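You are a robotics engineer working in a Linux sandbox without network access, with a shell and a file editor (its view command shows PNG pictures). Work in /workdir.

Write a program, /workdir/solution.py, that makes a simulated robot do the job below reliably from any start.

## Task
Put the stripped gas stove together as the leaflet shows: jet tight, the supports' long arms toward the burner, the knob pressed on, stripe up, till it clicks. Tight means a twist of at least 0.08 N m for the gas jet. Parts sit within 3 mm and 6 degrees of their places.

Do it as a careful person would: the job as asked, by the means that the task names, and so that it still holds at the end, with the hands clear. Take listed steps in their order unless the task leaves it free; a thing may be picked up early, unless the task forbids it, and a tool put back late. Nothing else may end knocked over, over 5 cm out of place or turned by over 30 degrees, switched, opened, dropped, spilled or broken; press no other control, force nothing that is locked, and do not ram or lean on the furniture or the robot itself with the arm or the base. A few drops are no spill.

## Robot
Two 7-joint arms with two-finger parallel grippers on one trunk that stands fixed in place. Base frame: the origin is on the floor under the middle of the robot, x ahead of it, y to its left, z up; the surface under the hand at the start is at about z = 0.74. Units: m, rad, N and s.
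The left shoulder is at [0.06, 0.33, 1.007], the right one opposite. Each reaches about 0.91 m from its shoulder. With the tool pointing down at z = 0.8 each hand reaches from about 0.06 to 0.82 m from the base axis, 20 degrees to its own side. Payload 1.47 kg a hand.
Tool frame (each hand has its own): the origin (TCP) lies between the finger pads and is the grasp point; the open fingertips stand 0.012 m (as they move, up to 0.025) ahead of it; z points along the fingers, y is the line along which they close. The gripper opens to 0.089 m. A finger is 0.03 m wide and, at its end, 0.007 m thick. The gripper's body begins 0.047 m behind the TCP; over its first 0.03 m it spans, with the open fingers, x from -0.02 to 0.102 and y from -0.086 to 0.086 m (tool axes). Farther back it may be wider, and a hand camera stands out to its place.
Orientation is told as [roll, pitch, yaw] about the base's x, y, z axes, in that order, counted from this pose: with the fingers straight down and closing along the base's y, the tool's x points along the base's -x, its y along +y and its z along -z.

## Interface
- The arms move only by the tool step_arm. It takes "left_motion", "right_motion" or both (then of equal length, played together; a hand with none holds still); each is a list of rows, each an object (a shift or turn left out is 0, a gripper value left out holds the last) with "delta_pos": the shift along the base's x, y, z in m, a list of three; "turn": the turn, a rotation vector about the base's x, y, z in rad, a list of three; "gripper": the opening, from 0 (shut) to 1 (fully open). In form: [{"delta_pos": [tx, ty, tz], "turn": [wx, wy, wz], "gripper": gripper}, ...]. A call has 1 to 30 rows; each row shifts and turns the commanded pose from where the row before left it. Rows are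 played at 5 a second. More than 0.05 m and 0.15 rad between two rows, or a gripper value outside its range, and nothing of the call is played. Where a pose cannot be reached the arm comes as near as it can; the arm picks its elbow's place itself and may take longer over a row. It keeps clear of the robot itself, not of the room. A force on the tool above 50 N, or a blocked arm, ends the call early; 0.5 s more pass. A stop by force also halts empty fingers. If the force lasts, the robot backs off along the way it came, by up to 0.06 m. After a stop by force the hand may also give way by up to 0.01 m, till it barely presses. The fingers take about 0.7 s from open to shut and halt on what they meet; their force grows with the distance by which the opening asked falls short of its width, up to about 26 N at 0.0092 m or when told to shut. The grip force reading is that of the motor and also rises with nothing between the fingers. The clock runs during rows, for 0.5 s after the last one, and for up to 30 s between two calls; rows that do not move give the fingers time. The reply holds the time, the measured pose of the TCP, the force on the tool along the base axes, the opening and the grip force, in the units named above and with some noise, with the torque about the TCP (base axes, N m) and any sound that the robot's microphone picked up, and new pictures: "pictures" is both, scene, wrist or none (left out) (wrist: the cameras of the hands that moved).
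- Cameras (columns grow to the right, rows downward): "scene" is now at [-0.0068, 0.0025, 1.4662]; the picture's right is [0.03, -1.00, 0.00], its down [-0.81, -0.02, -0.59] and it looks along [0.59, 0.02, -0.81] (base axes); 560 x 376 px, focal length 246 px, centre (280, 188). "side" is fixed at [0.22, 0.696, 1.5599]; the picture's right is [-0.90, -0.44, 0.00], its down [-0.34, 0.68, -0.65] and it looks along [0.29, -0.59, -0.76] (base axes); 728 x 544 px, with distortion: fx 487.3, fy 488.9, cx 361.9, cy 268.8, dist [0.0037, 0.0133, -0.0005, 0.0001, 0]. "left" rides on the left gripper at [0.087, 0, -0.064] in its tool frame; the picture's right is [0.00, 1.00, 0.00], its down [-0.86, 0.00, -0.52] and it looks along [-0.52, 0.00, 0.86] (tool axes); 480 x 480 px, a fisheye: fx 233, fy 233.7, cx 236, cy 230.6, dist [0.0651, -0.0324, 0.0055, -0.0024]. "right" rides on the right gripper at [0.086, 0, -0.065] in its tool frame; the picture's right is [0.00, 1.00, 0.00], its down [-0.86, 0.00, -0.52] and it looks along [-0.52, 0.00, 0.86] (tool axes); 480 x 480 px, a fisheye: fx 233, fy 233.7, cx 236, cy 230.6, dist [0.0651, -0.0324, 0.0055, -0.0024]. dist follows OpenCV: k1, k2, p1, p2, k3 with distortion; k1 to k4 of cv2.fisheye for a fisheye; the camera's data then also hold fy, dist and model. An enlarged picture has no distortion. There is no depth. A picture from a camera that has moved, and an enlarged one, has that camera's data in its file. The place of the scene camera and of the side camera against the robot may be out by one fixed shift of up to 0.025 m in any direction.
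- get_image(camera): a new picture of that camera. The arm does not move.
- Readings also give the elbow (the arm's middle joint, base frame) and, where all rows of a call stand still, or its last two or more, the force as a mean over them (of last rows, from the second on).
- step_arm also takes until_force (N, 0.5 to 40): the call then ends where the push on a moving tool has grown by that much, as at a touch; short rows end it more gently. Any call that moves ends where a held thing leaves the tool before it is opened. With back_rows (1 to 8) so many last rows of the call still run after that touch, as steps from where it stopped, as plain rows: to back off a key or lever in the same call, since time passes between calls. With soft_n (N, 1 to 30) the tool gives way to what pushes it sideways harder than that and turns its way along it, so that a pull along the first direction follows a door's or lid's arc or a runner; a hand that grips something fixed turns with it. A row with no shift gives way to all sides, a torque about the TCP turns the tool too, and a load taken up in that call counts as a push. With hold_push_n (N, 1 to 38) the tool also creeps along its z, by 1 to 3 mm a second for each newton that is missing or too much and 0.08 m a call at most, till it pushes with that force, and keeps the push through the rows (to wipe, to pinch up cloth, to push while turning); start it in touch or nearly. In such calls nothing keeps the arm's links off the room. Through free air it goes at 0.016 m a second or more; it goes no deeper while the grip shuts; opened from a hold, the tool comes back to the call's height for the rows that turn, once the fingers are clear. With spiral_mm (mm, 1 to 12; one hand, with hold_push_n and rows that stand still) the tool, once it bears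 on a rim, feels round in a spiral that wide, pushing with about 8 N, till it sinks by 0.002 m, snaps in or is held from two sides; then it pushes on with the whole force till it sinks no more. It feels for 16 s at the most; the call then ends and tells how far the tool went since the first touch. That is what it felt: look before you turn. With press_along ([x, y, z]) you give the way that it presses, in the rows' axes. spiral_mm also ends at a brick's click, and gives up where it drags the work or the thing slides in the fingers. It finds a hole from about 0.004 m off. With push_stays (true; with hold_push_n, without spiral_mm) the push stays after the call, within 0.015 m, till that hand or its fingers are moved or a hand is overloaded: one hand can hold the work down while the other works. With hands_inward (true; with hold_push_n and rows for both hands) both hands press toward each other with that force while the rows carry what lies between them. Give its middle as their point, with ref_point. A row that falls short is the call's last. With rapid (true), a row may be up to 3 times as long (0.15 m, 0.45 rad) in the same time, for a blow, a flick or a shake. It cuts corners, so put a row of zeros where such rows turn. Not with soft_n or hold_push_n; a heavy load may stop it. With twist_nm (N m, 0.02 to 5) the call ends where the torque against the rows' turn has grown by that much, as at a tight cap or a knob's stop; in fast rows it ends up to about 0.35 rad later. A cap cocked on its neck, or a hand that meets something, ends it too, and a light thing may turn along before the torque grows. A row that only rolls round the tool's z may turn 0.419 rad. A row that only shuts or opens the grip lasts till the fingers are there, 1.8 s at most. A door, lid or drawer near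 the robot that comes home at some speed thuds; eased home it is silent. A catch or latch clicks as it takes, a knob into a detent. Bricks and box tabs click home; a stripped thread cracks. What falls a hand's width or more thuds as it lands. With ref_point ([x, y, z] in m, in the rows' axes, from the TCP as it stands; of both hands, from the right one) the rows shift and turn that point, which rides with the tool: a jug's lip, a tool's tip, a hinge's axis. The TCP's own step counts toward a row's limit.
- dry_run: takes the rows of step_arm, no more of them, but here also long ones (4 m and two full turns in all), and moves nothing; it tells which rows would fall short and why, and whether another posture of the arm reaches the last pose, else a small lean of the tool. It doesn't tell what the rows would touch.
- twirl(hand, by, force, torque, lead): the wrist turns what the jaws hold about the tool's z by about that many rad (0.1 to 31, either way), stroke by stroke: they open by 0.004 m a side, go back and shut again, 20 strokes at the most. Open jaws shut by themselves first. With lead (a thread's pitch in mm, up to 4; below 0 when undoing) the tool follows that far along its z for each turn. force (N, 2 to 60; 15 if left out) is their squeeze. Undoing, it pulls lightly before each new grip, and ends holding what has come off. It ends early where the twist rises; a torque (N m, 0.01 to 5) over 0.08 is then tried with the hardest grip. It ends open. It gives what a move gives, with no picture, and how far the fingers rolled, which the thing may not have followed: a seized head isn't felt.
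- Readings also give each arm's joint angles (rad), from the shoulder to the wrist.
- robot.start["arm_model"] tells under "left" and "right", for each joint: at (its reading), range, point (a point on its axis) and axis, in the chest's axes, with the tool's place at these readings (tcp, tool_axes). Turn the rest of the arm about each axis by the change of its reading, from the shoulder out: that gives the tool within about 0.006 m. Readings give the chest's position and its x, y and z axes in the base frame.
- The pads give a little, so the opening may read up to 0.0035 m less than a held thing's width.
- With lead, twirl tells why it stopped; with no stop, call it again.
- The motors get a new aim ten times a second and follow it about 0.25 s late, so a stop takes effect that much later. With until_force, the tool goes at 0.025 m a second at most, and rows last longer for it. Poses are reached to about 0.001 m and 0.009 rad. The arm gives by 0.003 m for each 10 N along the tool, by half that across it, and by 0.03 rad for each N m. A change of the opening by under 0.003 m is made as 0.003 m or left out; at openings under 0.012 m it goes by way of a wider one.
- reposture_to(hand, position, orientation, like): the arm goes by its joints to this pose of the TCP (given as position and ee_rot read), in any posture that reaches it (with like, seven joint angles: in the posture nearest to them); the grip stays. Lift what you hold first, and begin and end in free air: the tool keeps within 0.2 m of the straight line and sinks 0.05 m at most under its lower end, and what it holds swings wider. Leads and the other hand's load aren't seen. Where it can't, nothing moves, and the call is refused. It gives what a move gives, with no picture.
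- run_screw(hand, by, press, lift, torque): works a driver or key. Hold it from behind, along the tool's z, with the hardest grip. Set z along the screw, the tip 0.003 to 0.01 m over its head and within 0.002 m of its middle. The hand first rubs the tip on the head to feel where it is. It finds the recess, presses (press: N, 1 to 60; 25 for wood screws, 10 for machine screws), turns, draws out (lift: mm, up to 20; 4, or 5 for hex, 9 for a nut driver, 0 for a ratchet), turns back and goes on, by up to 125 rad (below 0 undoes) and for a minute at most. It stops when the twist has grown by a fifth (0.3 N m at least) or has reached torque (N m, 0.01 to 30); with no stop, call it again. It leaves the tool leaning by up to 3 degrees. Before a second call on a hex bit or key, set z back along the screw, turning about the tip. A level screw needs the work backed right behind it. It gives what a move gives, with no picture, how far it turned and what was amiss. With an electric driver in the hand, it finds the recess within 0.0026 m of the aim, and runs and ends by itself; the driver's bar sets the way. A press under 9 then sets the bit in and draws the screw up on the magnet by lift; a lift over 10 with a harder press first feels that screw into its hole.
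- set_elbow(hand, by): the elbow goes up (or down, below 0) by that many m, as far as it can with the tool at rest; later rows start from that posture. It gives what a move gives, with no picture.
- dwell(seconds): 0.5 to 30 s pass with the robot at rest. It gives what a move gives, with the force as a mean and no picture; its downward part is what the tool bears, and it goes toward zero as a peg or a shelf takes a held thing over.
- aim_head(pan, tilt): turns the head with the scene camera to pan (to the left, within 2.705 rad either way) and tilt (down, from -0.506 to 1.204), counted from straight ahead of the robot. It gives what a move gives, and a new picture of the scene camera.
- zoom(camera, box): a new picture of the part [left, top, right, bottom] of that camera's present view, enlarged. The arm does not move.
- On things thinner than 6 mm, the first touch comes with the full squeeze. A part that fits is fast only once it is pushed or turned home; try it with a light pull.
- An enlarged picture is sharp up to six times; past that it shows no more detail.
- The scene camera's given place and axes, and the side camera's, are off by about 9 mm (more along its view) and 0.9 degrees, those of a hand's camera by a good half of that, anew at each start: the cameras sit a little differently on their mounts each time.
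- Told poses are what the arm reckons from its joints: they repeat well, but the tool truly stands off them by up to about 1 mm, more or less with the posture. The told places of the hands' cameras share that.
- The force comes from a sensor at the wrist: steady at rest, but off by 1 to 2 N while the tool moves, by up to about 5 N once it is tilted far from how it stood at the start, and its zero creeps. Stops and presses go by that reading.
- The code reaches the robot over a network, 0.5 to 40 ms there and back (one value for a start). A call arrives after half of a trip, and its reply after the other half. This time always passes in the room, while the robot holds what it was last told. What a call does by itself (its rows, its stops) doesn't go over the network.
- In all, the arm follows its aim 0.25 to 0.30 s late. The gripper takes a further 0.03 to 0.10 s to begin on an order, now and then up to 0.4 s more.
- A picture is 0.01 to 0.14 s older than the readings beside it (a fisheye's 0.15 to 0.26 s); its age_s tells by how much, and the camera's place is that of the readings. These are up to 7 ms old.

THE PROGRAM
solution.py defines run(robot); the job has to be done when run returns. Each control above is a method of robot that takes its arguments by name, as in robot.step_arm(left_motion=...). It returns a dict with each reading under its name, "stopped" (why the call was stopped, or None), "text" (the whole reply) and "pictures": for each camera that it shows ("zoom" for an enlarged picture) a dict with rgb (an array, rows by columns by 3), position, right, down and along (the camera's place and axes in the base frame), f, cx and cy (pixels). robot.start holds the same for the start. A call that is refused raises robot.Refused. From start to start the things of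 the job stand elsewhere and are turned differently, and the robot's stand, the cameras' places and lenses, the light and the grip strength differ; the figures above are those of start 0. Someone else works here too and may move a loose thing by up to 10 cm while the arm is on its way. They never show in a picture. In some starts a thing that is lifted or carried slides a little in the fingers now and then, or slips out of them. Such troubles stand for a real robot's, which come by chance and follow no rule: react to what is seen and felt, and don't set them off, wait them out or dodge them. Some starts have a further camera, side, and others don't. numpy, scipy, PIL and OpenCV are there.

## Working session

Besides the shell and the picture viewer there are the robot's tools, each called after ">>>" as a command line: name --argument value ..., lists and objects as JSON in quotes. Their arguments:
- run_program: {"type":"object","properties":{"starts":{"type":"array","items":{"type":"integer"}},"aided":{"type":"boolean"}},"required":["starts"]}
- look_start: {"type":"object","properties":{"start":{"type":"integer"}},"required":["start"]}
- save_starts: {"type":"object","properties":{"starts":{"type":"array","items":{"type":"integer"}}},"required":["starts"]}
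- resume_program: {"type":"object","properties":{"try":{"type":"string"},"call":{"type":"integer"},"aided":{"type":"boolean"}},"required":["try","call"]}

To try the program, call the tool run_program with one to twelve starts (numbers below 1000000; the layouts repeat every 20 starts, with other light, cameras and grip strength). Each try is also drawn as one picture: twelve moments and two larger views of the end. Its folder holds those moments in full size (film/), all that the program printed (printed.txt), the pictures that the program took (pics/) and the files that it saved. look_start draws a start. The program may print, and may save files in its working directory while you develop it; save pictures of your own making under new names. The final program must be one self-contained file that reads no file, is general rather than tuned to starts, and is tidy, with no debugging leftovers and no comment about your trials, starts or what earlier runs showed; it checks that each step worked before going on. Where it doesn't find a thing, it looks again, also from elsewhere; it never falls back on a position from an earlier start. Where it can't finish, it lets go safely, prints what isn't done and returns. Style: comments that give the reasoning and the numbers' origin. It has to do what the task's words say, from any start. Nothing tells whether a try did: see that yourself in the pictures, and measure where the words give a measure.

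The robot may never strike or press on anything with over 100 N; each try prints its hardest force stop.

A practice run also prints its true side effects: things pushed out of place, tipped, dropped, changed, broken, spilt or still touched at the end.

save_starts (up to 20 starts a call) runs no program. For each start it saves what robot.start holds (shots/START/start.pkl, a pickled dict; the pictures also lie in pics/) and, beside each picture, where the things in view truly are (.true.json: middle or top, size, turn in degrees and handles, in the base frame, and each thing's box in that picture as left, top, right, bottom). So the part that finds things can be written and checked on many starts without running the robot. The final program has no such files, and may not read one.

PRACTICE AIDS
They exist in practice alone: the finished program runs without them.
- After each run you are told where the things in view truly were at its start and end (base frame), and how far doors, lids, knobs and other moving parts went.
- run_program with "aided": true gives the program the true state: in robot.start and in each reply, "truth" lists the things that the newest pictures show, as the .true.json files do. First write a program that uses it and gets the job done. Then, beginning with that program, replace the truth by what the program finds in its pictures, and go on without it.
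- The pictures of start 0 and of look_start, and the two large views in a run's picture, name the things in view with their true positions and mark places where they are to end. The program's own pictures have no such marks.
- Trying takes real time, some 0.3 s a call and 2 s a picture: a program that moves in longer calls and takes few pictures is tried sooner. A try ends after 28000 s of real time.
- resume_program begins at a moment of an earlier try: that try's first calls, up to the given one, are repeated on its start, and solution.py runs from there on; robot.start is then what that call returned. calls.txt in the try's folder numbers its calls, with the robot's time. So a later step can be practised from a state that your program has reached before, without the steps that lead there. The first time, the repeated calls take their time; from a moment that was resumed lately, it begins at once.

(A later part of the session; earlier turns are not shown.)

```bash
cd /workdir; cat src/b2_parts.py src/b3_fallen.py src/c_arm.py
```

```text
# ---------------------------------------------------------------------------
# The things. Sizes are in mm, measured in close pictures from several sides. Each
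# frame has z up from the thing's foot; the stove's lies under the stud, with x toward
# the canister bay and the front panel toward -y.
# ---------------------------------------------------------------------------

TABLE = 0.74
TRAY = 8 * MM  # the thickness of the wooden board, rack and rest that small parts stand on
FACE_FRONT = turn(X * math.pi / 2)  # lays a shape's z axis along -y


def circle(radius, z, count):
    return [(radius * math.cos(a), radius * math.sin(a), z) for a in (np.arange(count) + 0.5) * math.tau / count]


def mirrored(*points):
    return sorted({(i * x, j * y, z) for x, y, z in points for i in (-1, 1) for j in (-1, 1)})


class Kind:
    """A sort of thing: its looks, its bulk, the height at which it stands, how many
    ways round it is the same (0: it is round), and how many its colours alone can't tell apart."""

    def __init__(self, shape, blocks, height=0.0, ways=1, guises=1):
        self.shape, self.blocks, self.height, self.ways, self.guises = shape, blocks, height, ways, guises
        self.colour = next(iter(shape.spots))  # its own colour is named first

    @cached_property
    def balls(self):
        return np.vstack([block.balls(max(6 * MM, block.half.max() / 5)) for block in self.blocks])

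    @cached_property
    def core(self):
        """Points well inside it."""
        return np.vstack([(block.balls(block.half.max())[:, :3] + block.pose[:3, 3]) / 2 for block in self.blocks])

    def turns(self, slack, guises=1):
        """Turns to try in a search: as far as the slack goes at its rim, in steps of 3 mm there."""
        if self.ways == 0:
            return [np.eye(4)]
        step = min(0.1, 3 * MM / self.shape.radius)
        count = min(math.ceil(slack / (3 * MM)), math.ceil(0.4 / step))
        return [turn(Z * (math.tau * i / guises + step * k)) for i in range(guises) for k in range(-count, count + 1)]


STOVE_WALLS = [Block((-147, -103), (-131, 131), (0, 78)), Block((103, 121), (-131, 131), (0, 78)),
               Block((-147, 121), (103, 131), (0, 78)), Block((-147, 121), (-131, -103), (0, 78)),
               Block((185.4, 188.4), (-131, 131), (0, 78)),
               Block((121, 188), (123, 131), (0, 78)), Block((121, 188), (-131, -123), (0, 78))]
BURNER_SEAT = [line(*[(14 * math.sin(a), 14 * math.cos(a), 30.1) for a in np.arange(7) * math.pi / 3]),
               ring(6.5, 40.0, x=41), ring(10.25, 41.1, x=41)]
BAY_RIM = [rectangle((121, 185.4), (-123, 123), 77.8), line((188.3, -130, 77.8), (188.3, 130, 77.8))]
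STOVE = Kind(
    Shape([rectangle((-103, 103), (-103, 103), 77.8)] + BAY_RIM + BURNER_SEAT, STOVE_WALLS,
          spots={"brass": circle(6, 30, 4), "grey": circle(32, 18, 6) + circle(58, 18, 8),
                 "gold": [(x, y, 78) for x in (-120, -60, 0, 60, 112) for y in (-116, 116)]
                 + [(x, y, 78) for x in (-120, 112) for y in (-60, 0, 60)]}),
    # The floors of its well and its bay are 2 mm low, like the table; then the boss, the socket and the lock lever.
    STOVE_WALLS + [Block((-147, 121), (-131, 131), (0, 20)), Block((121, 188), (-131, 131), (0, 12)), cylinder(13, (0, 28)),
                   cylinder(10.3, (0, 41.5), x=41), Block((96, 117), (-146, -130), (54, 66))], guises=4)

JET = Kind(
    Shape([ring(4, 18), ring(8, 13.9), ring(8, 10.7), ring(8, 1), ring(4, 0)], [cylinder(6, (0, 16))],
          [cylinder(8, (1, 13.9)), cylinder(4, (13.9, 18), flare=1)],
          spots={"brass": circle(3, 17, 5), "bench": circle(17, 9, 8)}),
    [cylinder(8, (0, 18))], TRAY, ways=0)

IGNITER = Kind(
    Shape([ring(3.5, 58), ring(6, 55), ring(4, 0)], [cylinder(6, (2.5, 20)), cylinder(4, (0, 58))],
          [cylinder(6, (20, 55)), cylinder(0.8, (58, 61.5)), cylinder(0.8, (61.5, 65))],  # only the wire tells its ends apart
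          spots={"white": [(0, 0, z) for z in (26, 33, 40, 47, 54)], "brown": circle(11, 8, 6)}),
    [cylinder(6, (0, 65))], TRAY, ways=0)

SLOTS = [turn(Z * (k + 0.5) * math.pi / 2) @ shift(90.8 * MM, 0, 2 * MM) for k in range(4)]
SLOT_EDGES = np.vstack([rectangle((-16.7, 16.7), (-6.6, 6.6), 13.3),
                        line((-13, -3.7, 13.3), (13, -3.7, 13.3)), line((-13, 3.7, 13.3), (13, 3.7, 13.3))])
PAN_WALLS = [Block((-110, 110), (98.5, 110), (22, 27)).at(turn(Z * k * math.pi / 2)) for k in range(4)]
PAN = Kind(
    Shape([rectangle((-110, 110), (-110, 110), 27), ring(25.6, 15.6), ring(20, 15.6), ring(18, 13.5), ring(8.4, 0.6, x=41)]
          + [placed(slot, SLOT_EDGES) for slot in SLOTS], PAN_WALLS + [cylinder(25.6, (0, 13))],
          spots={"black": circle(60, 2, 8) + mirrored((103, 0, 27), (0, 103, 27), (103, 103, 27), (103, 50, 27), (50, 103, 27)),
                 "bench": [(41 + x, y, 0) for x, y, _ in circle(3, 0, 4)] + mirrored((122, 60, 27), (60, 122, 27))}),
    PAN_WALLS + [Block((-95, 95), (-95, 95), (0, 2)), cylinder(25.6, (0, 15.6))]
    + [Block((-17, 17), (-7, 7), (0, 13.5)).at(slot) for slot in SLOTS], guises=4)

CUP = Kind(
    Shape([ring(27.5, 50.9), ring(25, 50.9), ring(8.6, 44.4), ring(28, 39.7), ring(14, 0)],
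          [cylinder(27.8, (39.7, 44.4))], [cylinder(14, (0, 39.7)), cylinder(28, (39.7, 44.4))],
          spots={"grey": circle(15, 47, 6) + circle(23, 50, 8), "black": [(0, 0, 44)], "bench": circle(38, 46, 10)}),
    [cylinder(28, (39, 51)), cylinder(14, (0, 39))], ways=0)

CROWN = Kind(
    Shape([ring(28.9, 16), ring(19.5, 16), ring(29, 10.8), ring(29, 6.2), ring(22.7, 0), ring(19.5, 0)],
          [cylinder(23, (0, 6))], [cylinder(29, (6, 16))],
          spots={"brass": circle(24, 15, 14), "bench": circle(7, 8, 4) + circle(38, 10, 8)}),
    [cylinder(29, (6, 16)), cylinder(23, (0, 6))], TRAY, ways=0)

CAP = Kind(
    Shape([ring(29.5, 13.8), ring(29.5, 5.8), ring(17.5, 0)], [cylinder(17.5, (0, 6))], [cylinder(29.5, (5.8, 13.8))],
          spots={"black": circle(10, 16, 4) + circle(24, 14, 10), "bench": circle(38, 10, 14)}),
    [cylinder(29.5, (6, 17)), cylinder(17.5, (0, 6))], ways=0)

# A support's frame is under the middle of its tang, with the long arm toward -x.
SUPPORT_PROFILE = ((-12.8, 0), (-12.8, 34.1), (-45.9, 43.2), (-45.9, 48.6), (25.3, 48.6), (28.2, 54.6),
                   (31.8, 54.6), (31.8, 41), (12.8, 34.1), (12.8, 0), (-12.8, 0))
SUPPORT = Kind(
    Shape([line(*[(x, y, z) for x, z in SUPPORT_PROFILE]) for y in (-1.9, 1.9)]
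          + [line((x, -1.9, z), (x, 1.9, z)) for x, z in SUPPORT_PROFILE[2:8]],
          [Block((-45.9, 31.8), (-1.9, 1.9), (43.2, 48.6)), Block((-12.8, 12.8), (-1.9, 1.9), (0, 45)),
           Block((-29, 24), (-1.9, 1.9), (38.6, 45)), Block((28.2, 31.8), (-1.9, 1.9), (41, 54.6))],
          spots={"black": [(0, 0, 8), (-6, 0, 20), (6, 0, 20), (0, 0, 32), (-20, 0, 43), (0, 0, 43), (20, 0, 43), (-36, 0, 45)]}),
    [Block((-46, 32), (-2, 2), (38, 49)), Block((-13, 13), (-2, 2), (0, 40)), Block((26, 32), (-2, 2), (48, 55))],
    TRAY, guises=2)
RACK_SLOTS = [shift(0, y * MM, TRAY) for y in (-60, -20, 20, 60)]
RACK = Kind(
    Shape([rectangle((-35, 35), (-77.6, 77.6), 7.2)]  # its base; then each slot's cheeks and its support's top
          + [placed(slot, line((-x, side * y, z), (x, side * y, z))) for slot in RACK_SLOTS for side in (-1, 1)
             for x, y, z in ((20, 10.5, 13.4), (25, 1.9, 48.6))],
          spots={"brown": circle(5, 12, 3) + mirrored((27, 0, 8), (27, 40, 8), (27, 72, 8), (0, 40, 8), (0, 73, 8)),
                 "wood": mirrored((46, 0, 4), (46, 40, 4), (46, 75, 4), (0, 90, 4), (25, 90, 4))}),
    [Block((-35, 35), (-78, 78), (0, 7))]
    + [Block((-20, 20), (3 * side, 10 * side), (0, 13)).at(slot) for slot in RACK_SLOTS for side in (-1, 1)], ways=2)

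COVER = Kind(
    Shape([rectangle((-34.9, 34.9), (-130.1, 130.1), 9.9), rectangle((-6.85, 6.85), (-27.8, 27.8), 23.4),
           rectangle((-6.7, 6.7), (-27.4, 27.4), 9.9)], [Block((-6.5, 6.5), (-27.3, 27.3), (9, 23.4))],
          spots={"black": [(0, y, 22) for y in (0, -10, 10, -22, 22)],
                 "gold": mirrored((22, 0, 10), (22, 25, 10), (0, 45, 10), (22, 70, 10), (22, 115, 10))}),
    [Block((-35, 35), (-130, 130), (0, 10)), Block((-7, 7), (-28, 28), (10, 25))], ways=2)

# The knob's frame is on its axis, in its back face; the bar with the stripe is toward -y.
KNOB = Kind(
    Shape([placed(FACE_FRONT, np.vstack(
        [ring(19.9, 0), ring(5, 0), ring(19.9, 16), ring(18, 18), rectangle((-1.4, 1.4), (2.8, 16.4), 29.3),
         line((-1.4, 18.9, 19.9), (1.4, 18.9, 19.9), (1.4, 18.9, 26.6), (-1.4, 18.9, 26.6), (-1.4, 18.9, 19.9))]
        + [line((x, 16.4, 19), (x, 16.4, 27)) for x in (-4.6, 4.6)]
        + [rectangle((-4.2, 4.2), (-18.2, 18.2), 28.4)]))],
          [Block((-4.5, 4.5), (-28.5, -17), (-17, 17))], [cylinder(19.9, (0, 16)).at(FACE_FRONT)],
          spots={"black": [(x, -8, z) for x, z in ((0, 15), (-10, 10), (10, 10), (0, 5))] + [(0, -24, 5)],
                 "brown": [(x, y, -20) for x in (-26, 26) for y in (-28, -9, 10)],
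                 "wood": [(x, y - 9, -24) for x, y, _ in mirrored((42, 0, 0), (42, 25, 0), (20, 38, 0))]}),
    [cylinder(20, (0, 18)).at(FACE_FRONT), Block((-5, 5), (-29.3, -18), (-18, 18))], TRAY + 20 * MM, guises=2)

# A leaflet is a 420 x 323 mm card that leans back at 55 degrees; its frame is on its lower edge.
LEAN = turn(X * math.radians(55))
LEAFLET = Kind(
    Shape([placed(LEAN, rectangle((-210, 210), (0, 323), 0))],
          spots={"white": apply(LEAN, [(x, 7, 0) for x in (0, -50, 50, -100, 100, -150, 150, -195, 195)]
                                + [(x, y, 0) for x in (-205, 205) for y in (50, 110, 170, 230, 300)]),
                 "bench": [(x, -12, 0) for x in (-200, -120, -40, 40, 120, 200)]
                 + [(x, y, 0) for x in (-228, 228) for y in (0, 15)]}),
    [Block((-210, 210), (0, 323), (-10, 0)).at(LEAN), Block((-210, 210), (100, 193), (0, 140))])


# ---------------------------------------------------------------------------
# Recognising a part that has fallen: its outline in every attitude is slid over
# one picture, and two more pictures tell how far off it is and which match is true.
# ---------------------------------------------------------------------------

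SPOT = 85 * MM  # how far from the middle of those pictures it may lie


def sightings(kind, view, likeness, depth):
    """For each attitude, the score and the pose of its best match at that depth."""
    shape = kind.shape
    cell = shape.radius / 14  # the turns below move its rim by at most a cell or two
    scale = depth / view.focal / cell
    layers = [np.maximum(0, 1 - (distance * scale / 1.7) ** 2) for distance in view.edge_distance] + [likeness]
    layers = [cv2.resize(np.maximum(layer, 0.4 * ~view.valid), None, fx=scale, fy=scale, interpolation=cv2.INTER_AREA)
              for layer in layers]
    size = len(layers[0]) - 24
    windows = np.lib.stride_tricks.sliding_window_view(
        np.pad(np.rint(np.array(layers) * 6).astype(np.uint8), ((0, 0), (5, 5), (5, 5))), (size, size), (1, 2))
    if kind.ways == 0:
        sides = [(math.sin(a), 0, math.cos(a)) for a in np.linspace(0, math.pi, 17)]
    else:  # evenly spread by the golden angle
        sides = [(math.sqrt(1 - z * z) * math.cos(2.4 * k), math.sqrt(1 - z * z) * math.sin(2.4 * k), z)
                 for k, z in enumerate(np.linspace(-1, 1, 160))]
    for side in sides:
        attitude = inverse(facing(-np.array(side), shape.middle))
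        edges = placed(attitude, shape.outline(attitude, -Z * depth))
        if cv2.contourArea(cv2.convexHull(edges[:, :2].astype(np.float32))) < 0.45 * shape.radius ** 2:
            continue  # edge on, it would match any line; another picture shows its face
        edges = edges[np.linspace(0, len(edges) - 1, 40).astype(int)]
        points = np.vstack([edges[:, :3], apply(attitude, shape.spots[kind.colour])])
        cells = (points[:, 0] + 1j * points[:, 1]) / (1 + points[:, 2] / depth) / cell
        for roll in np.arange(36) * math.tau / 36:
            at = np.clip(np.rint((cells * np.exp(1j * roll)).view(float)).astype(int).reshape(-1, 2) + 17, 0, 34)
            bearing = np.rint((np.arctan2(edges[:, 4], edges[:, 3]) + roll) * 12 / math.pi + 6).astype(int) % 12
            score = windows[bearing, at[:40, 1], at[:40, 0]].sum(0, dtype=np.uint8) / 240
            score *= 3 + windows[12, at[40:, 1], at[40:, 0]].sum(0, dtype=np.uint8) / (6 * len(at[40:]))
            row, column = np.unravel_index(score.argmax(), score.shape)
            ray = view.rays((np.array([column, row]) + 12.5) / scale - 0.5)
            swing = np.cross(view.camera[:3, 2], unit(ray))
            yield score[row, column], frame(origin=view.eye + ray * depth) @ turn(swing) @ frame(view.camera[:3, :3]) @ turn(Z * roll) @ attitude


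def recognise(thing, views, blocks):
    """The evidence for the thing's likeliest pose, and that pose. Each bit of outline that
    is found counts for it, each that is missing against it: bare wood comes to about zero."""
    kind, shape, eye = thing.kind, thing.kind.shape, views[0].eye
    colours = [likenesses(view)[kind.colour] for view in views]
    middle = frame(origin=shape.middle)

    def possible(pose):
        """It neither floats nor lies within another thing (but for a spigot in its socket)."""
        distances = np.min([block.distance(apply(pose, kind.core)) for block in blocks], 0)
        return (distances < 0).mean() < 0.6 and clearance(carried([pose], kind.balls), blocks).min() < 15 * MM

    def fitted(pose):
        for reach in (shape.radius / 5, 2 * MM):
            pose = refine(shape, pose, views, [5 * MM] * 3 + [0.2] * 3, reach)[0]
        evidence, spots = 0.0, apply(pose, shape.spots[kind.colour])
        for view, colour in zip(views, colours):
            # The arm's error differs from picture to picture, by 1 or 2 mm at this distance.
            share = refine(shape, pose, [view], [1.5 * MM] * 2 + [0.1 * MM] + [0.002] * 3, 2 * MM)[1]
            columns, rows = view.project(spots[view.shows(spots)]).astype(int).T
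            share *= min(1, 0.75 + 0.5 * np.mean([0, *colour[rows, columns]]))  # glare may bleach its colour
            evidence += (share - 0.3) * view.shows(apply(pose, shape.outline(pose, view.eye)[:, :3])).sum()
        evidence *= possible(pose) / len(shape.edges)
        DEBUG.append([(evidence,share,pose)])
        return evidence, pose

    def swept(pose, way):
        """The best match along that line, between the table and 120 mm above it."""
        offsets = (TABLE + np.arange(0, 0.12, 1.5 * MM) - (pose @ middle)[2, 3])[:, None] * way / way[2]
        scores = edge_scores(shape, pose, offsets, views, max(2 * MM, shape.radius / 14))
        return scores.max(), moved(pose, offsets[scores.argmax()])

    first = operator.itemgetter(0)
    found = [swept(pose, (pose @ middle)[:3, 3] - view.eye) for view, colour in zip(views, colours)
             for _, pose in sorted(sightings(kind, view, colour, view.eye[2] - TABLE - 0.035), key=first)[-150:]]
    # Often it has only been jogged, or has dropped straight down.
    tries = [] if thing.pose is None else [thing.pose, swept(thing.pose, Z)[1]]
    for _, pose in sorted(found, key=first, reverse=True):
        near = sum(gap(pose @ middle, other @ middle)[0] < shape.radius for other in tries)
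        if len(tries) < 30 and near < 12 and all(apart(kind, pose, other) > shape.radius / 4 for other in tries) and possible(pose):
            tries.append(pose)
    if not tries:
        return 0.0, None
    # Turned over, a part may look much the same: the knob differs only by its stripe.
    best = max(map(fitted, tries), key=first)
    return max([best] + [fitted(best[1] @ middle @ turn(axis * math.pi) @ inverse(middle)) for axis in (0 * X, X, Y, Z)], key=first)


def apart(kind, a, b):
    """How far the rim of a thing moves from one pose to the other."""
    angle = angle_between(a[:3, 2], b[:3, 2]) if kind.ways == 0 else gap(a, b)[1]
    return np.linalg.norm(apply(a, kind.shape.middle) - apply(b, kind.shape.middle)) + angle * kind.shape.radius


DEBUG = []


# ---------------------------------------------------------------------------
# One arm: its readings, its moves and its camera.
# ---------------------------------------------------------------------------

class Stuck(Exception):
    """The job can't be finished."""


class Lost(Stuck):
    """A part isn't where it should be; it can be looked for and taken anew."""


def strides(a, b):
    """The length of a move in mean rows of 30 mm or 0.09 rad; easing makes the longest 1.5 times that."""
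    distance, angle = gap(a, b)
    return max(distance / (30 * MM), angle / 0.09)


def eased(rows):
    s = np.linspace(0, 1, 2 + int(rows))[1:]
    return s * s * (3 - 2 * s)


class Load:
    """A part in the fingers."""

    def __init__(self, thing, hold, pose, width):
        self.thing, self.hold, self.width = thing, hold, width
        self.pose = pose  # in the tool's frame
        self.out = Z  # the way to draw it clear of where it is

    def blocks(self, tool):
        return [block.at(tool @ self.pose) for block in self.thing.kind.blocks]


def hand_blocks(tool, opening):
    return [block.at(tool) for block in finger_blocks(opening) + BODY + [WRIST]]


class Arm:
    def __init__(self, robot, side):
        self.robot, self.side = robot, side
        self.chain = Chain(robot.start, side)
        self.lens = robot.start["pictures"][side]
        self.mount = MOUNT
        self.load = None
        self.aim, self.heard, self.zero = None, [], np.zeros(3)
        self.read(robot.start)

    def read(self, reply):
        def get(name):
            return np.array(reply[f"{self.side}_{name}"], float)

        self.pose = frame(Rotation.from_euler("xyz", get("ee_rot")).as_matrix(), get("position")) @ DOWN
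        self.joints, self.opening = get("joint angles"), float(get("opening"))
        self.force, self.moment = get("wrist_force"), get("moment")
        self.reply = reply
        self.heard += [row for row in reply["text"].splitlines() if row.startswith("heard")]
        # Rows count from the commanded pose. After a stop that lies where the tool has come to rest.
        if self.aim is None or reply["stopped"]:
            self.aim = self.pose
        if self.load and (self.opening < self.load.width - 3 * MM or "left the tool" in reply["text"]):
            raise Lost(f"the {self.unload().name} slipped from the fingers")
        return reply

    def unload(self):
        """The held part is the bench's again; it is taken to be where the hand has it."""
        load, self.load = self.load, None
        load.thing.pose = self.pose @ load.pose
        return load.thing

    def play(self, poses, opening=None, **options):
        """Go through these poses, one a row; returns why it was stopped, or None."""
        for first in range(0, len(poses), 30):
            rows = []
            for pose in poses[first:first + 30]:
                rows.append({"delta_pos": (pose[:3, 3] - self.aim[:3, 3]).tolist(),
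                             "turn": turn_between(self.aim, pose).tolist()})
                self.aim = pose
            if opening is not None:
                rows[0]["gripper"] = float(np.clip(opening / OPEN, 0, 1))
            if self.read(self.robot.step_arm(**{f"{self.side}_motion": rows}, **options))["stopped"]:
                return self.reply["stopped"]
        return None

    def move(self, goal, opening=None, **options):
        """A straight move that eases in and out."""
        s = eased(strides(self.aim, goal))
        return self.play(between(self.aim, goal, s), opening, **options)

    def follow(self, postures, goal=None):
        """Go through the poses of these closely spaced postures, easing in and out."""
        poses = self.chain.forward(postures)[0]
        way = np.cumsum([0] + [strides(a, b) + 1e-6 for a, b in zip(poses, poses[1:])])
        at = eased(way[-1]) * way[-1]
        poses = list(self.chain.forward(np.transpose([np.interp(at, way, joint) for joint in postures.T]))[0])
        return self.play(poses if goal is None else poses[:-1] + [goal])

    def rest(self):
        self.read(self.robot.dwell(seconds=0.5))

    def settle(self):
        """Come to rest in free air. The joints' steps miss the aim by about 0.5 mm at random;
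        going half way toward each reading keeps a lasting error from building up."""
        self.rest()
        self.aim, self.zero = between(self.aim, self.pose, [0.5])[0], self.force

    def grip(self, opening):
        self.read(self.robot.step_arm(**{f"{self.side}_motion": [{"gripper": float(np.clip(opening / OPEN, 0, 1))}]}))

    def reposture(self, goal, like):
        angles = Rotation.from_matrix((goal @ DOWN)[:3, :3]).as_euler("xyz")
        self.aim = goal
        self.read(self.robot.reposture_to(hand=self.side, position=goal[:3, 3].tolist(),
                                          orientation=angles.tolist(), like=[float(a) for a in like]))

    def press(self, goal, force, step=MM):
        """Creep toward the goal till the push has grown by that force; True at such a touch.
        A stop comes 0.25 s late, so 1 mm rows (5 mm/s) add only about 4 N."""
        start, way = self.aim, goal[:3, 3] - self.aim[:3, 3]
        rows = max(1, math.ceil(np.linalg.norm(way) / step))
        if not self.play(between(start, goal, np.linspace(0, 1, rows + 1)[1:]), until_force=force):
            return False
        self.aim = between(start, goal, [(self.pose[:3, 3] - start[:3, 3]) @ way / (way @ way)])[0]
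        return True

    def lean(self, push):
        """One step toward pushing with that force, and with none across it; returns what is still missing.
        Joints and servos together give about 0.5 mm a newton, so 0.3 mm a newton can't overshoot."""
        self.play([moved(self.aim, 0.3 * MM * (push + self.force - self.zero))])
        self.rest()
        return np.linalg.norm(push + self.force - self.zero)

    def balls(self):
        """The hand and what it holds, in the tool's frame."""
        balls = hand_balls(self.opening)
        return balls if self.load is None else np.vstack([balls, carried([self.load.pose], self.load.thing.kind.balls)[0]])

    def blocks(self):
        """The forearm, the hand and what it holds, for the other arm to keep clear of."""
        elbow, wrist = self.chain.forward(self.joints[None])[2][0, [3, 5]]
        forearm = cylinder(FOREARM / MM, (-60, np.linalg.norm(wrist - elbow) / MM + 60)).at(facing(wrist - elbow, elbow))
        return [forearm] + hand_blocks(self.pose, self.opening) + (self.load.blocks(self.pose) if self.load else [])

    def room(self, q, balls, blocks):
        """In each posture, the distance of the hand and the forearm from each block."""
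        tool, _, joints = self.chain.forward(q)
        s = np.linspace(0, 1, 8)[:, None]
        forearm = joints[:, None, 3] * s + joints[:, None, 5] * (1 - s)
        forearm = np.concatenate([forearm, np.full((len(q), 8, 1), FOREARM)], 2)
        return np.minimum(clearance(carried(tool, balls), blocks), clearance(forearm, blocks))

    def costs(self, poses, balls, blocks):
        """How awkward each pose is: little room, a stretched arm, a swung elbow, the wrist near its stop."""
        q, reached = self.chain.solve(poses)
        costs = np.full(len(q), np.inf)
        if reached.any():
            q = q[reached]
            room = self.room(q, balls, blocks)
            tight = (np.maximum(0, 1 - room / (12 * MM)) ** 2).sum(1) * 6
            posture = (np.maximum(0, 1.1 - q[:, 3]) / 0.2) ** 2 + (q[:, 2] / 0.2) ** 2
            posture += (np.maximum(0, np.abs(q[:, 6]) - 2.2) / 0.3) ** 2 + 0.02 * (q[:, 6] - self.joints[6]) ** 2
            costs[reached] = np.where(room.min(1) > 0.3 * MM, tight + posture, np.inf)
        return costs

    def cover(self, pose):
        """What of the hand stands in the camera's way with the tool at that pose."""
        return [block.at(pose) for block in finger_blocks(self.opening) + [PALM]]

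    def zoom(self, box):
        return self.robot.zoom(camera=self.side, box=[int(edge) for edge in box])["pictures"]["zoom"]

    def look(self, point, radius, cover):
        """A picture of what lies within that radius of the point; None if that is out of view."""
        camera = self.pose @ self.mount
        local = apply(inverse(camera), point)
        if angle_between(local, Z) > 1.0:
            return None
        spread = radius / np.linalg.norm(local)
        half = max(40, round(self.lens["f"] * spread))  # a box of 80 px is as sharp as it gets
        if half > 110:
            along = unit(point - camera[:3, 3])
            down = unit(np.cross(along, camera[:3, 0]))
            axes = np.array([np.cross(down, along), down, along]).T
            return self.wide_view(axes, 300, 2 * round(300 * min(1.2, 1.1 * spread)), cover)
        corner = np.clip(np.rint(fisheye_pixels(self.lens, local)) - half, 0, 480 - 2 * half)
        picture = self.zoom([*corner, *corner + 2 * half])
        return View(picture["rgb"], camera, picture["f"], (picture["cx"], picture["cy"]), cover)

    def wide_view(self, axes, focal, size, cover):
        picture = self.robot.get_image(camera=self.side)["pictures"][self.side]
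        return straightened(picture, self.pose @ self.mount, axes, focal, size, cover)
```

```bash
cd /workdir; cat src/d_bench.py
```

```text
# ---------------------------------------------------------------------------
# The bench: where the things are, how they are found, and how a hand gets about.
# ---------------------------------------------------------------------------

class Thing:
    def __init__(self, name, kind):
        self.name, self.kind = name, kind
        self.pose = None  # not known yet, or in a hand
        self.score = 0.0  # how well it was recognised
        self.standing = True  # upright at its usual height; else it may lie anyhow
        self.fitted = False  # whether it belongs to the assembled stove
        self.home = None  # where it last stood
        self.failed = []  # tool poses at which it couldn't be taken

    def blocks(self):
        return [] if self.pose is None else [block.at(self.pose) for block in self.kind.blocks]

    def middle(self):
        return apply(self.pose, self.kind.shape.middle)


NADIR = np.array([-Y, -X, -Z]).T
TOP = Block((0, 2000), (-2000, 2000), (-50, -2)).at(shift(z=TABLE))  # 2 mm low, so that it hides no thing's foot
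# Where a hand stands to look over the bench, 75 mm above the leaflet's top. The first
# stations cover what the arms can reach; the others are for what those didn't show.
STATIONS = ((0.5, 0.16), (0.33, 0.46), (0.33, -0.17), (0.56, -0.15), (0.22, 0.38), (0.55, 0.42),
            (0.42, -0.38), (0.58, 0.0), (0.62, 0.24), (0.2, 0.55), (0.2, 0.0), (0.64, -0.3))
# How a pose may be out in its three shifts and turns; a standing thing's height only by the arm's own error.
STANDING = [5 * MM, 5 * MM, 0.5 * MM, 0.001, 0.001, 0.1]
LYING = [5 * MM] * 3 + [0.1] * 3
FOUND = 0.45  # bare wood matches under a third of an outline, the right thing over half


def station(x, y):
    """The tool leans forward by the camera's own 30 degrees, so that it looks straight down."""
    return shift(np.clip(x, 0.2, 0.66), np.clip(y, -0.65, 0.65), 1.08) @ turn(-Y * math.pi / 6) @ turn(Z * math.pi) @ DOWN


def parked(side):
    return station(0.3, 0.5 if side == "left" else -0.45)


def raised(pose, height, shoulder, pull):
    """The pose lifted to that height and drawn in toward the shoulder."""
    inward = unit((shoulder - pose[:3, 3]) * [1, 1, 0])
    return moved(pose, Z * max(0, height - pose[2, 3]) + inward * pull)


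def match(kind, pose, views, slack, standing=True, guises=1):
    """The thing's pose within slack of the given one, and the share of its outline that the views show."""
    if not views:
        return pose, 0.0
    shape, pixel = kind.shape, views[0].pixel(pose[:3, 3])
    reach = max(1.2 * MM, 3 * pixel)
    if not standing:
        pivot, angle = frame(origin=apply(pose, shape.middle)), min(0.15, 0.6 * slack / shape.radius)
        axes = pose[:3, :3].T[:3 if kind.ways else 2]  # a round thing keeps its turn about its own axis
        poses = [pivot @ turn(by) @ inverse(pivot) @ pose for by in grid(angle, angle, axes)]
        return refine(shape, search(shape, poses, views, slack, slack / 3, (X, Y, Z)), views, LYING, reach)
    fits, turns = [], kind.turns(slack, guises)
    for lift in (0, -1.5 * MM, 1.5 * MM):  # each arm errs by up to 1 mm, which shows from close by
        found = search(shape, [moved(pose, Z * lift) @ t for t in turns], views, slack, max(2 * pixel, slack / 8))
        found, share = refine(shape, found, views, STANDING, reach)
        fits.append((share - 0.1 * (lift != 0), found, share))
        if share > 0.65 or slack > 12 * MM:
            break
    return max(fits, key=operator.itemgetter(0))[1:]


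class Bench:
    def __init__(self, robot):
        self.arms = {side: Arm(robot, side) for side in ("left", "right")}
        self.things = []
        self.fixtures = [TOP]

    def add(self, name, kind):
        self.things.append(Thing(name, kind))
        return self.things[-1]

    def other(self, arm):
        return self.arms["left" if arm.side == "right" else "right"]

    def nearer(self, y):
        return self.arms["left" if y > 0 else "right"]

    def blocks(self, *but):
        return self.fixtures + [block for thing in self.things if thing not in but for block in thing.blocks()]

    def around(self, arm):
        """All that this arm has to keep clear of."""
        return self.blocks() + self.other(arm).blocks()

    # -- Getting about ------------------------------------------------------

    def wake(self):
        """Both arms go to the sides, elbows up, and each camera finds its true place on its hand."""
        for arm in (self.arms["right"], self.arms["left"]):
            arm.reposture(parked(arm.side), arm.chain.solve([parked(arm.side)])[0][0])
        for arm in self.arms.values():
            arm.grip(OPEN)
            pictures = [arm.zoom(box) for box in FINGER_BOXES]
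            self.travel(arm, station(0.36, 0.3 if arm.side == "left" else -0.25))  # for another background
            arm.mount = find_mount(pictures + [arm.zoom(box) for box in FINGER_BOXES])

    def route(self, arm, goal):
        """Postures on a way to the goal that goes up, across and down, 20 mm clear of everything
        that isn't nearer at an end. A load is carried as low as that allows; on a longer way an
        empty hand keeps above whatever may lie about unseen."""
        balls, blocks = arm.balls(), self.around(arm)
        hang = arm.pose[2, 3] - apply(arm.pose, balls[:, :3])[:, 2].min()
        lowest = 0 if arm.load or gap(arm.aim, goal)[0] < 0.1 else 0.13
        best = (-np.inf, None)
        for pull, over in itertools.product((0, 0.04, 0.12), (0, 0.05, 0.08, 0.105, 0.135, 0.2, 0.3)):
            corners = [raised(pose, TABLE + over + hang, arm.chain.shoulder, pull) for pose in (arm.aim, goal)]
            q, reached = arm.chain.solve([arm.aim, *corners, goal])
            if over >= lowest and reached[1:].all():
                legs = [np.linspace(a, b, 2 + int(np.abs(b - a).max() / 0.03)) for a, b in zip(q, q[1:])]
                room = arm.room(np.vstack(legs), balls, blocks)
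                spare = (room.min(0) - np.minimum(20 * MM, room[[0, -1]].min(0) - 2 * MM)).min()
                if spare >= 0:
                    return legs
                if room.min() > MM:
                    best = max(best, (spare, legs), key=lambda entry: entry[0])
        if best[1] is None:
            raise Lost(f"the {arm.side} hand has no free way")
        return best[1]

    def park(self, arm):
        if gap(arm.aim, parked(arm.side))[0] > 0.01:
            self.go(arm, parked(arm.side))

    def travel(self, arm, goal):
        """Go to the goal; the other arm first makes way, unless it is holding something."""
        if not self.other(arm).load:
            self.park(self.other(arm))
        self.go(arm, goal)

    def go(self, arm, goal):
        distance, angle = gap(arm.aim, goal)
        if distance < 0.03 and angle < 0.3:
            arm.move(goal)
        else:
            up, across, down = self.route(arm, goal)
            arm.follow(np.vstack([up, across]))
            # Along rows the arm picks its own elbow; up here there is room to set it back.
            if not arm.reply["stopped"] and np.abs(arm.joints - down[0]).max() > 0.35:
                arm.reposture(arm.chain.forward(down[:1])[0][0], down[0])
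            if not arm.reply["stopped"]:
                arm.follow(down, goal)
        if not arm.reply["stopped"] and gap(arm.pose, goal)[0] > 3 * MM:
            arm.play([goal] * 5)  # near full stretch it falls behind its rows
        if arm.reply["stopped"] or gap(arm.pose, goal)[0] > 5 * MM:
            arm.aim = arm.pose
            raise Lost(f"the {arm.side} hand didn't get there")
        arm.settle()

    def stand_over(self, x, y):
        """Bring the nearer hand to the station there, and return it."""
        arm = self.nearer(y)
        self.travel(arm, station(x, y))
        return arm

    # -- Seeing -------------------------------------------------------------

    def in_the_way(self, arm, thing):
        """What may hide the thing from this arm's camera. What a fallen thing lies on is taken
        8 mm lower, or a match that had sunk into it would lose the edges that could lift it out."""
        blocks = [block.at(shift(z=0 if thing.standing else -8 * MM)) for block in self.blocks(thing)]
        return arm.cover(arm.pose) + blocks + self.other(arm).cover(self.other(arm).pose)

    def pictures(self, arm, thing, pose, slack):
        """Views of the thing at about that pose: all of it, and the middle of a big one sharp."""
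        shape, cover = thing.kind.shape, self.in_the_way(arm, thing)
        views = [arm.look(apply(pose, shape.middle), shape.radius + slack + 3 * MM, cover)]
        if thing.kind in (STOVE, PAN, COVER):
            views.append(arm.look(apply(pose, shape.middle * Z), 0.06, cover))
        return [view for view in views if view is not None]

    def stereo(self, arm, thing, pose, tool):
        """Views from that pose of the tool and from 55 mm beside it: together they show
        heights, and the face of a plate that the fingers point at edge on."""
        beside = [tool @ shift(0, side * 55 * MM, -back) for side in (-1, 1) for back in (0, 0.03)]
        costs = arm.costs(beside, arm.balls(), self.around(arm))
        stops, views = [beside[costs.argmin()], tool] if costs.min() < np.inf else [tool], []
        for stop in stops[::-1] if tool is arm.aim else stops:
            self.travel(arm, stop)
            views += self.pictures(arm, thing, pose, 8 * MM)
        return views

    def scan(self, arm, wanted, least):
        """Look for these standing things from where the hand is; each keeps its best match so far.
        Only where the colours are at least so likely is a sharp picture taken."""
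        view = arm.wide_view(NADIR, 260, 760, arm.cover(arm.pose))
        likeness = likenesses(view)
        for index, thing in enumerate(wanted):
            free = view.unhidden(view.cover + self.blocks(*wanted[index:])[len(self.fixtures):])
            for colour, pose in proposals(thing.kind, view, likeness, free, 3):
                if colour > max((thing.score + 0.12) ** 2, 0.85 if thing.kind is LEAFLET else least):
                    views = self.pictures(arm, thing, pose, 0.024)
                    pose, share = match(thing.kind, pose, views, 0.024, guises=thing.kind.guises)
                    if share > FOUND and share * colour ** 0.5 > thing.score:
                        thing.pose, thing.score = pose, share * colour ** 0.5
            for smaller in wanted[index + 1:]:
                if smaller.score and any(block.distance(smaller.middle()) < 0 for block in thing.blocks()):
                    smaller.pose, smaller.score = None, 0.0  # that was a piece of this one

    def survey(self):
        """Look from station after station till all things are recognised well."""
        for count, (x, y) in enumerate(STATIONS):
            # Once all the bench has been seen, a fair match will do, and colours that glare has bleached.
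            enough, least = (0.65, 0.5) if count < 4 else (0.45, 0.22)
            missing = [thing for thing in self.things if thing.score < enough]
            if missing:
                self.scan(self.stand_over(x, y), missing, least)

    def measure(self, arm, thing, slack):
        """Correct a standing thing's pose from where the hand is; False where it isn't there."""
        pose, share = match(thing.kind, thing.pose, self.pictures(arm, thing, thing.pose, slack), slack)
        if share < FOUND:
            return False
        if thing.fitted:
            # The stove and what sits in it move as one. This also hands the
            # measuring arm's own error, up to 1 mm, on to all their places.
            change = pose @ inverse(thing.pose)
            for part in self.things:
                if part.fitted:
                    part.pose = change @ part.pose
        thing.pose = pose
        return True

    def vantage(self, arm, goal, thing):
        """A pose at or near the goal from which the camera sees much of the thing."""
        poses = [moved(goal, aside + Z * up) for up in (0, 0.05, 0.1) for aside in grid(0.08, 0.04)]
        shape, others, merits = thing.kind.shape, self.blocks(thing), []
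        for pose, cost in zip(poses, arm.costs(poses, arm.balls(), self.blocks())):
            camera = pose @ arm.mount
            points = apply(thing.pose, shape.outline(thing.pose, camera[:3, 3])[:, :3])
            seen = unit(apply(inverse(camera), points))[:, 2] > 0.6  # within 53 degrees of its axis
            for block in arm.cover(pose) + others:
                seen &= ~block.hides(camera[:3, 3], points, MM)
            ahead = angle_between(thing.middle() - camera[:3, 3], camera[:3, 2]) < 0.95
            merits.append(ahead * min(seen.mean(), 0.5) - gap(pose, goal)[0] - (cost > 20))
        return poses[np.argmax(merits)]

    def examine(self, thing, x, y):
        """The likeliest pose of a thing that lies anyhow near that spot, and how likely it is."""
        spot, views = np.array([x, y, TABLE + 0.03]), []
        for back, aside in ((0.16, 0.13), (0.16, -0.13), (0.02, 0)):
            arm = self.nearer(y)
            self.travel(arm, station(min(x, 0.72) - back, y + aside))
            views.insert(0, arm.look(spot, SPOT + thing.kind.shape.radius, self.in_the_way(arm, thing)))
        twins = [other.pose for other in self.things if other.kind is thing.kind and other is not thing and other.pose is not None]
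        return recognise(thing, views, self.blocks(thing), twins)

    def find(self, thing):
        """Look for a part that has fallen or been moved, in growing circles round its last place."""
        last = np.array([0.5, 0.1, 0]) if thing.pose is None else thing.middle()
        thing.standing = thing.fitted = False
        for x, y, _ in last + sorted(grid(0.6, 1.5 * SPOT), key=np.linalg.norm):
            if 0.2 < x < 0.95 and abs(y) < 0.7:
                score, pose = self.examine(thing, x, y)
                if score > 0.4:  # chance matches on the stove's own edges stay under 0.3
                    thing.pose = pose
                    return
        thing.pose = None
        raise Stuck(f"the {thing.name} isn't to be found")
```

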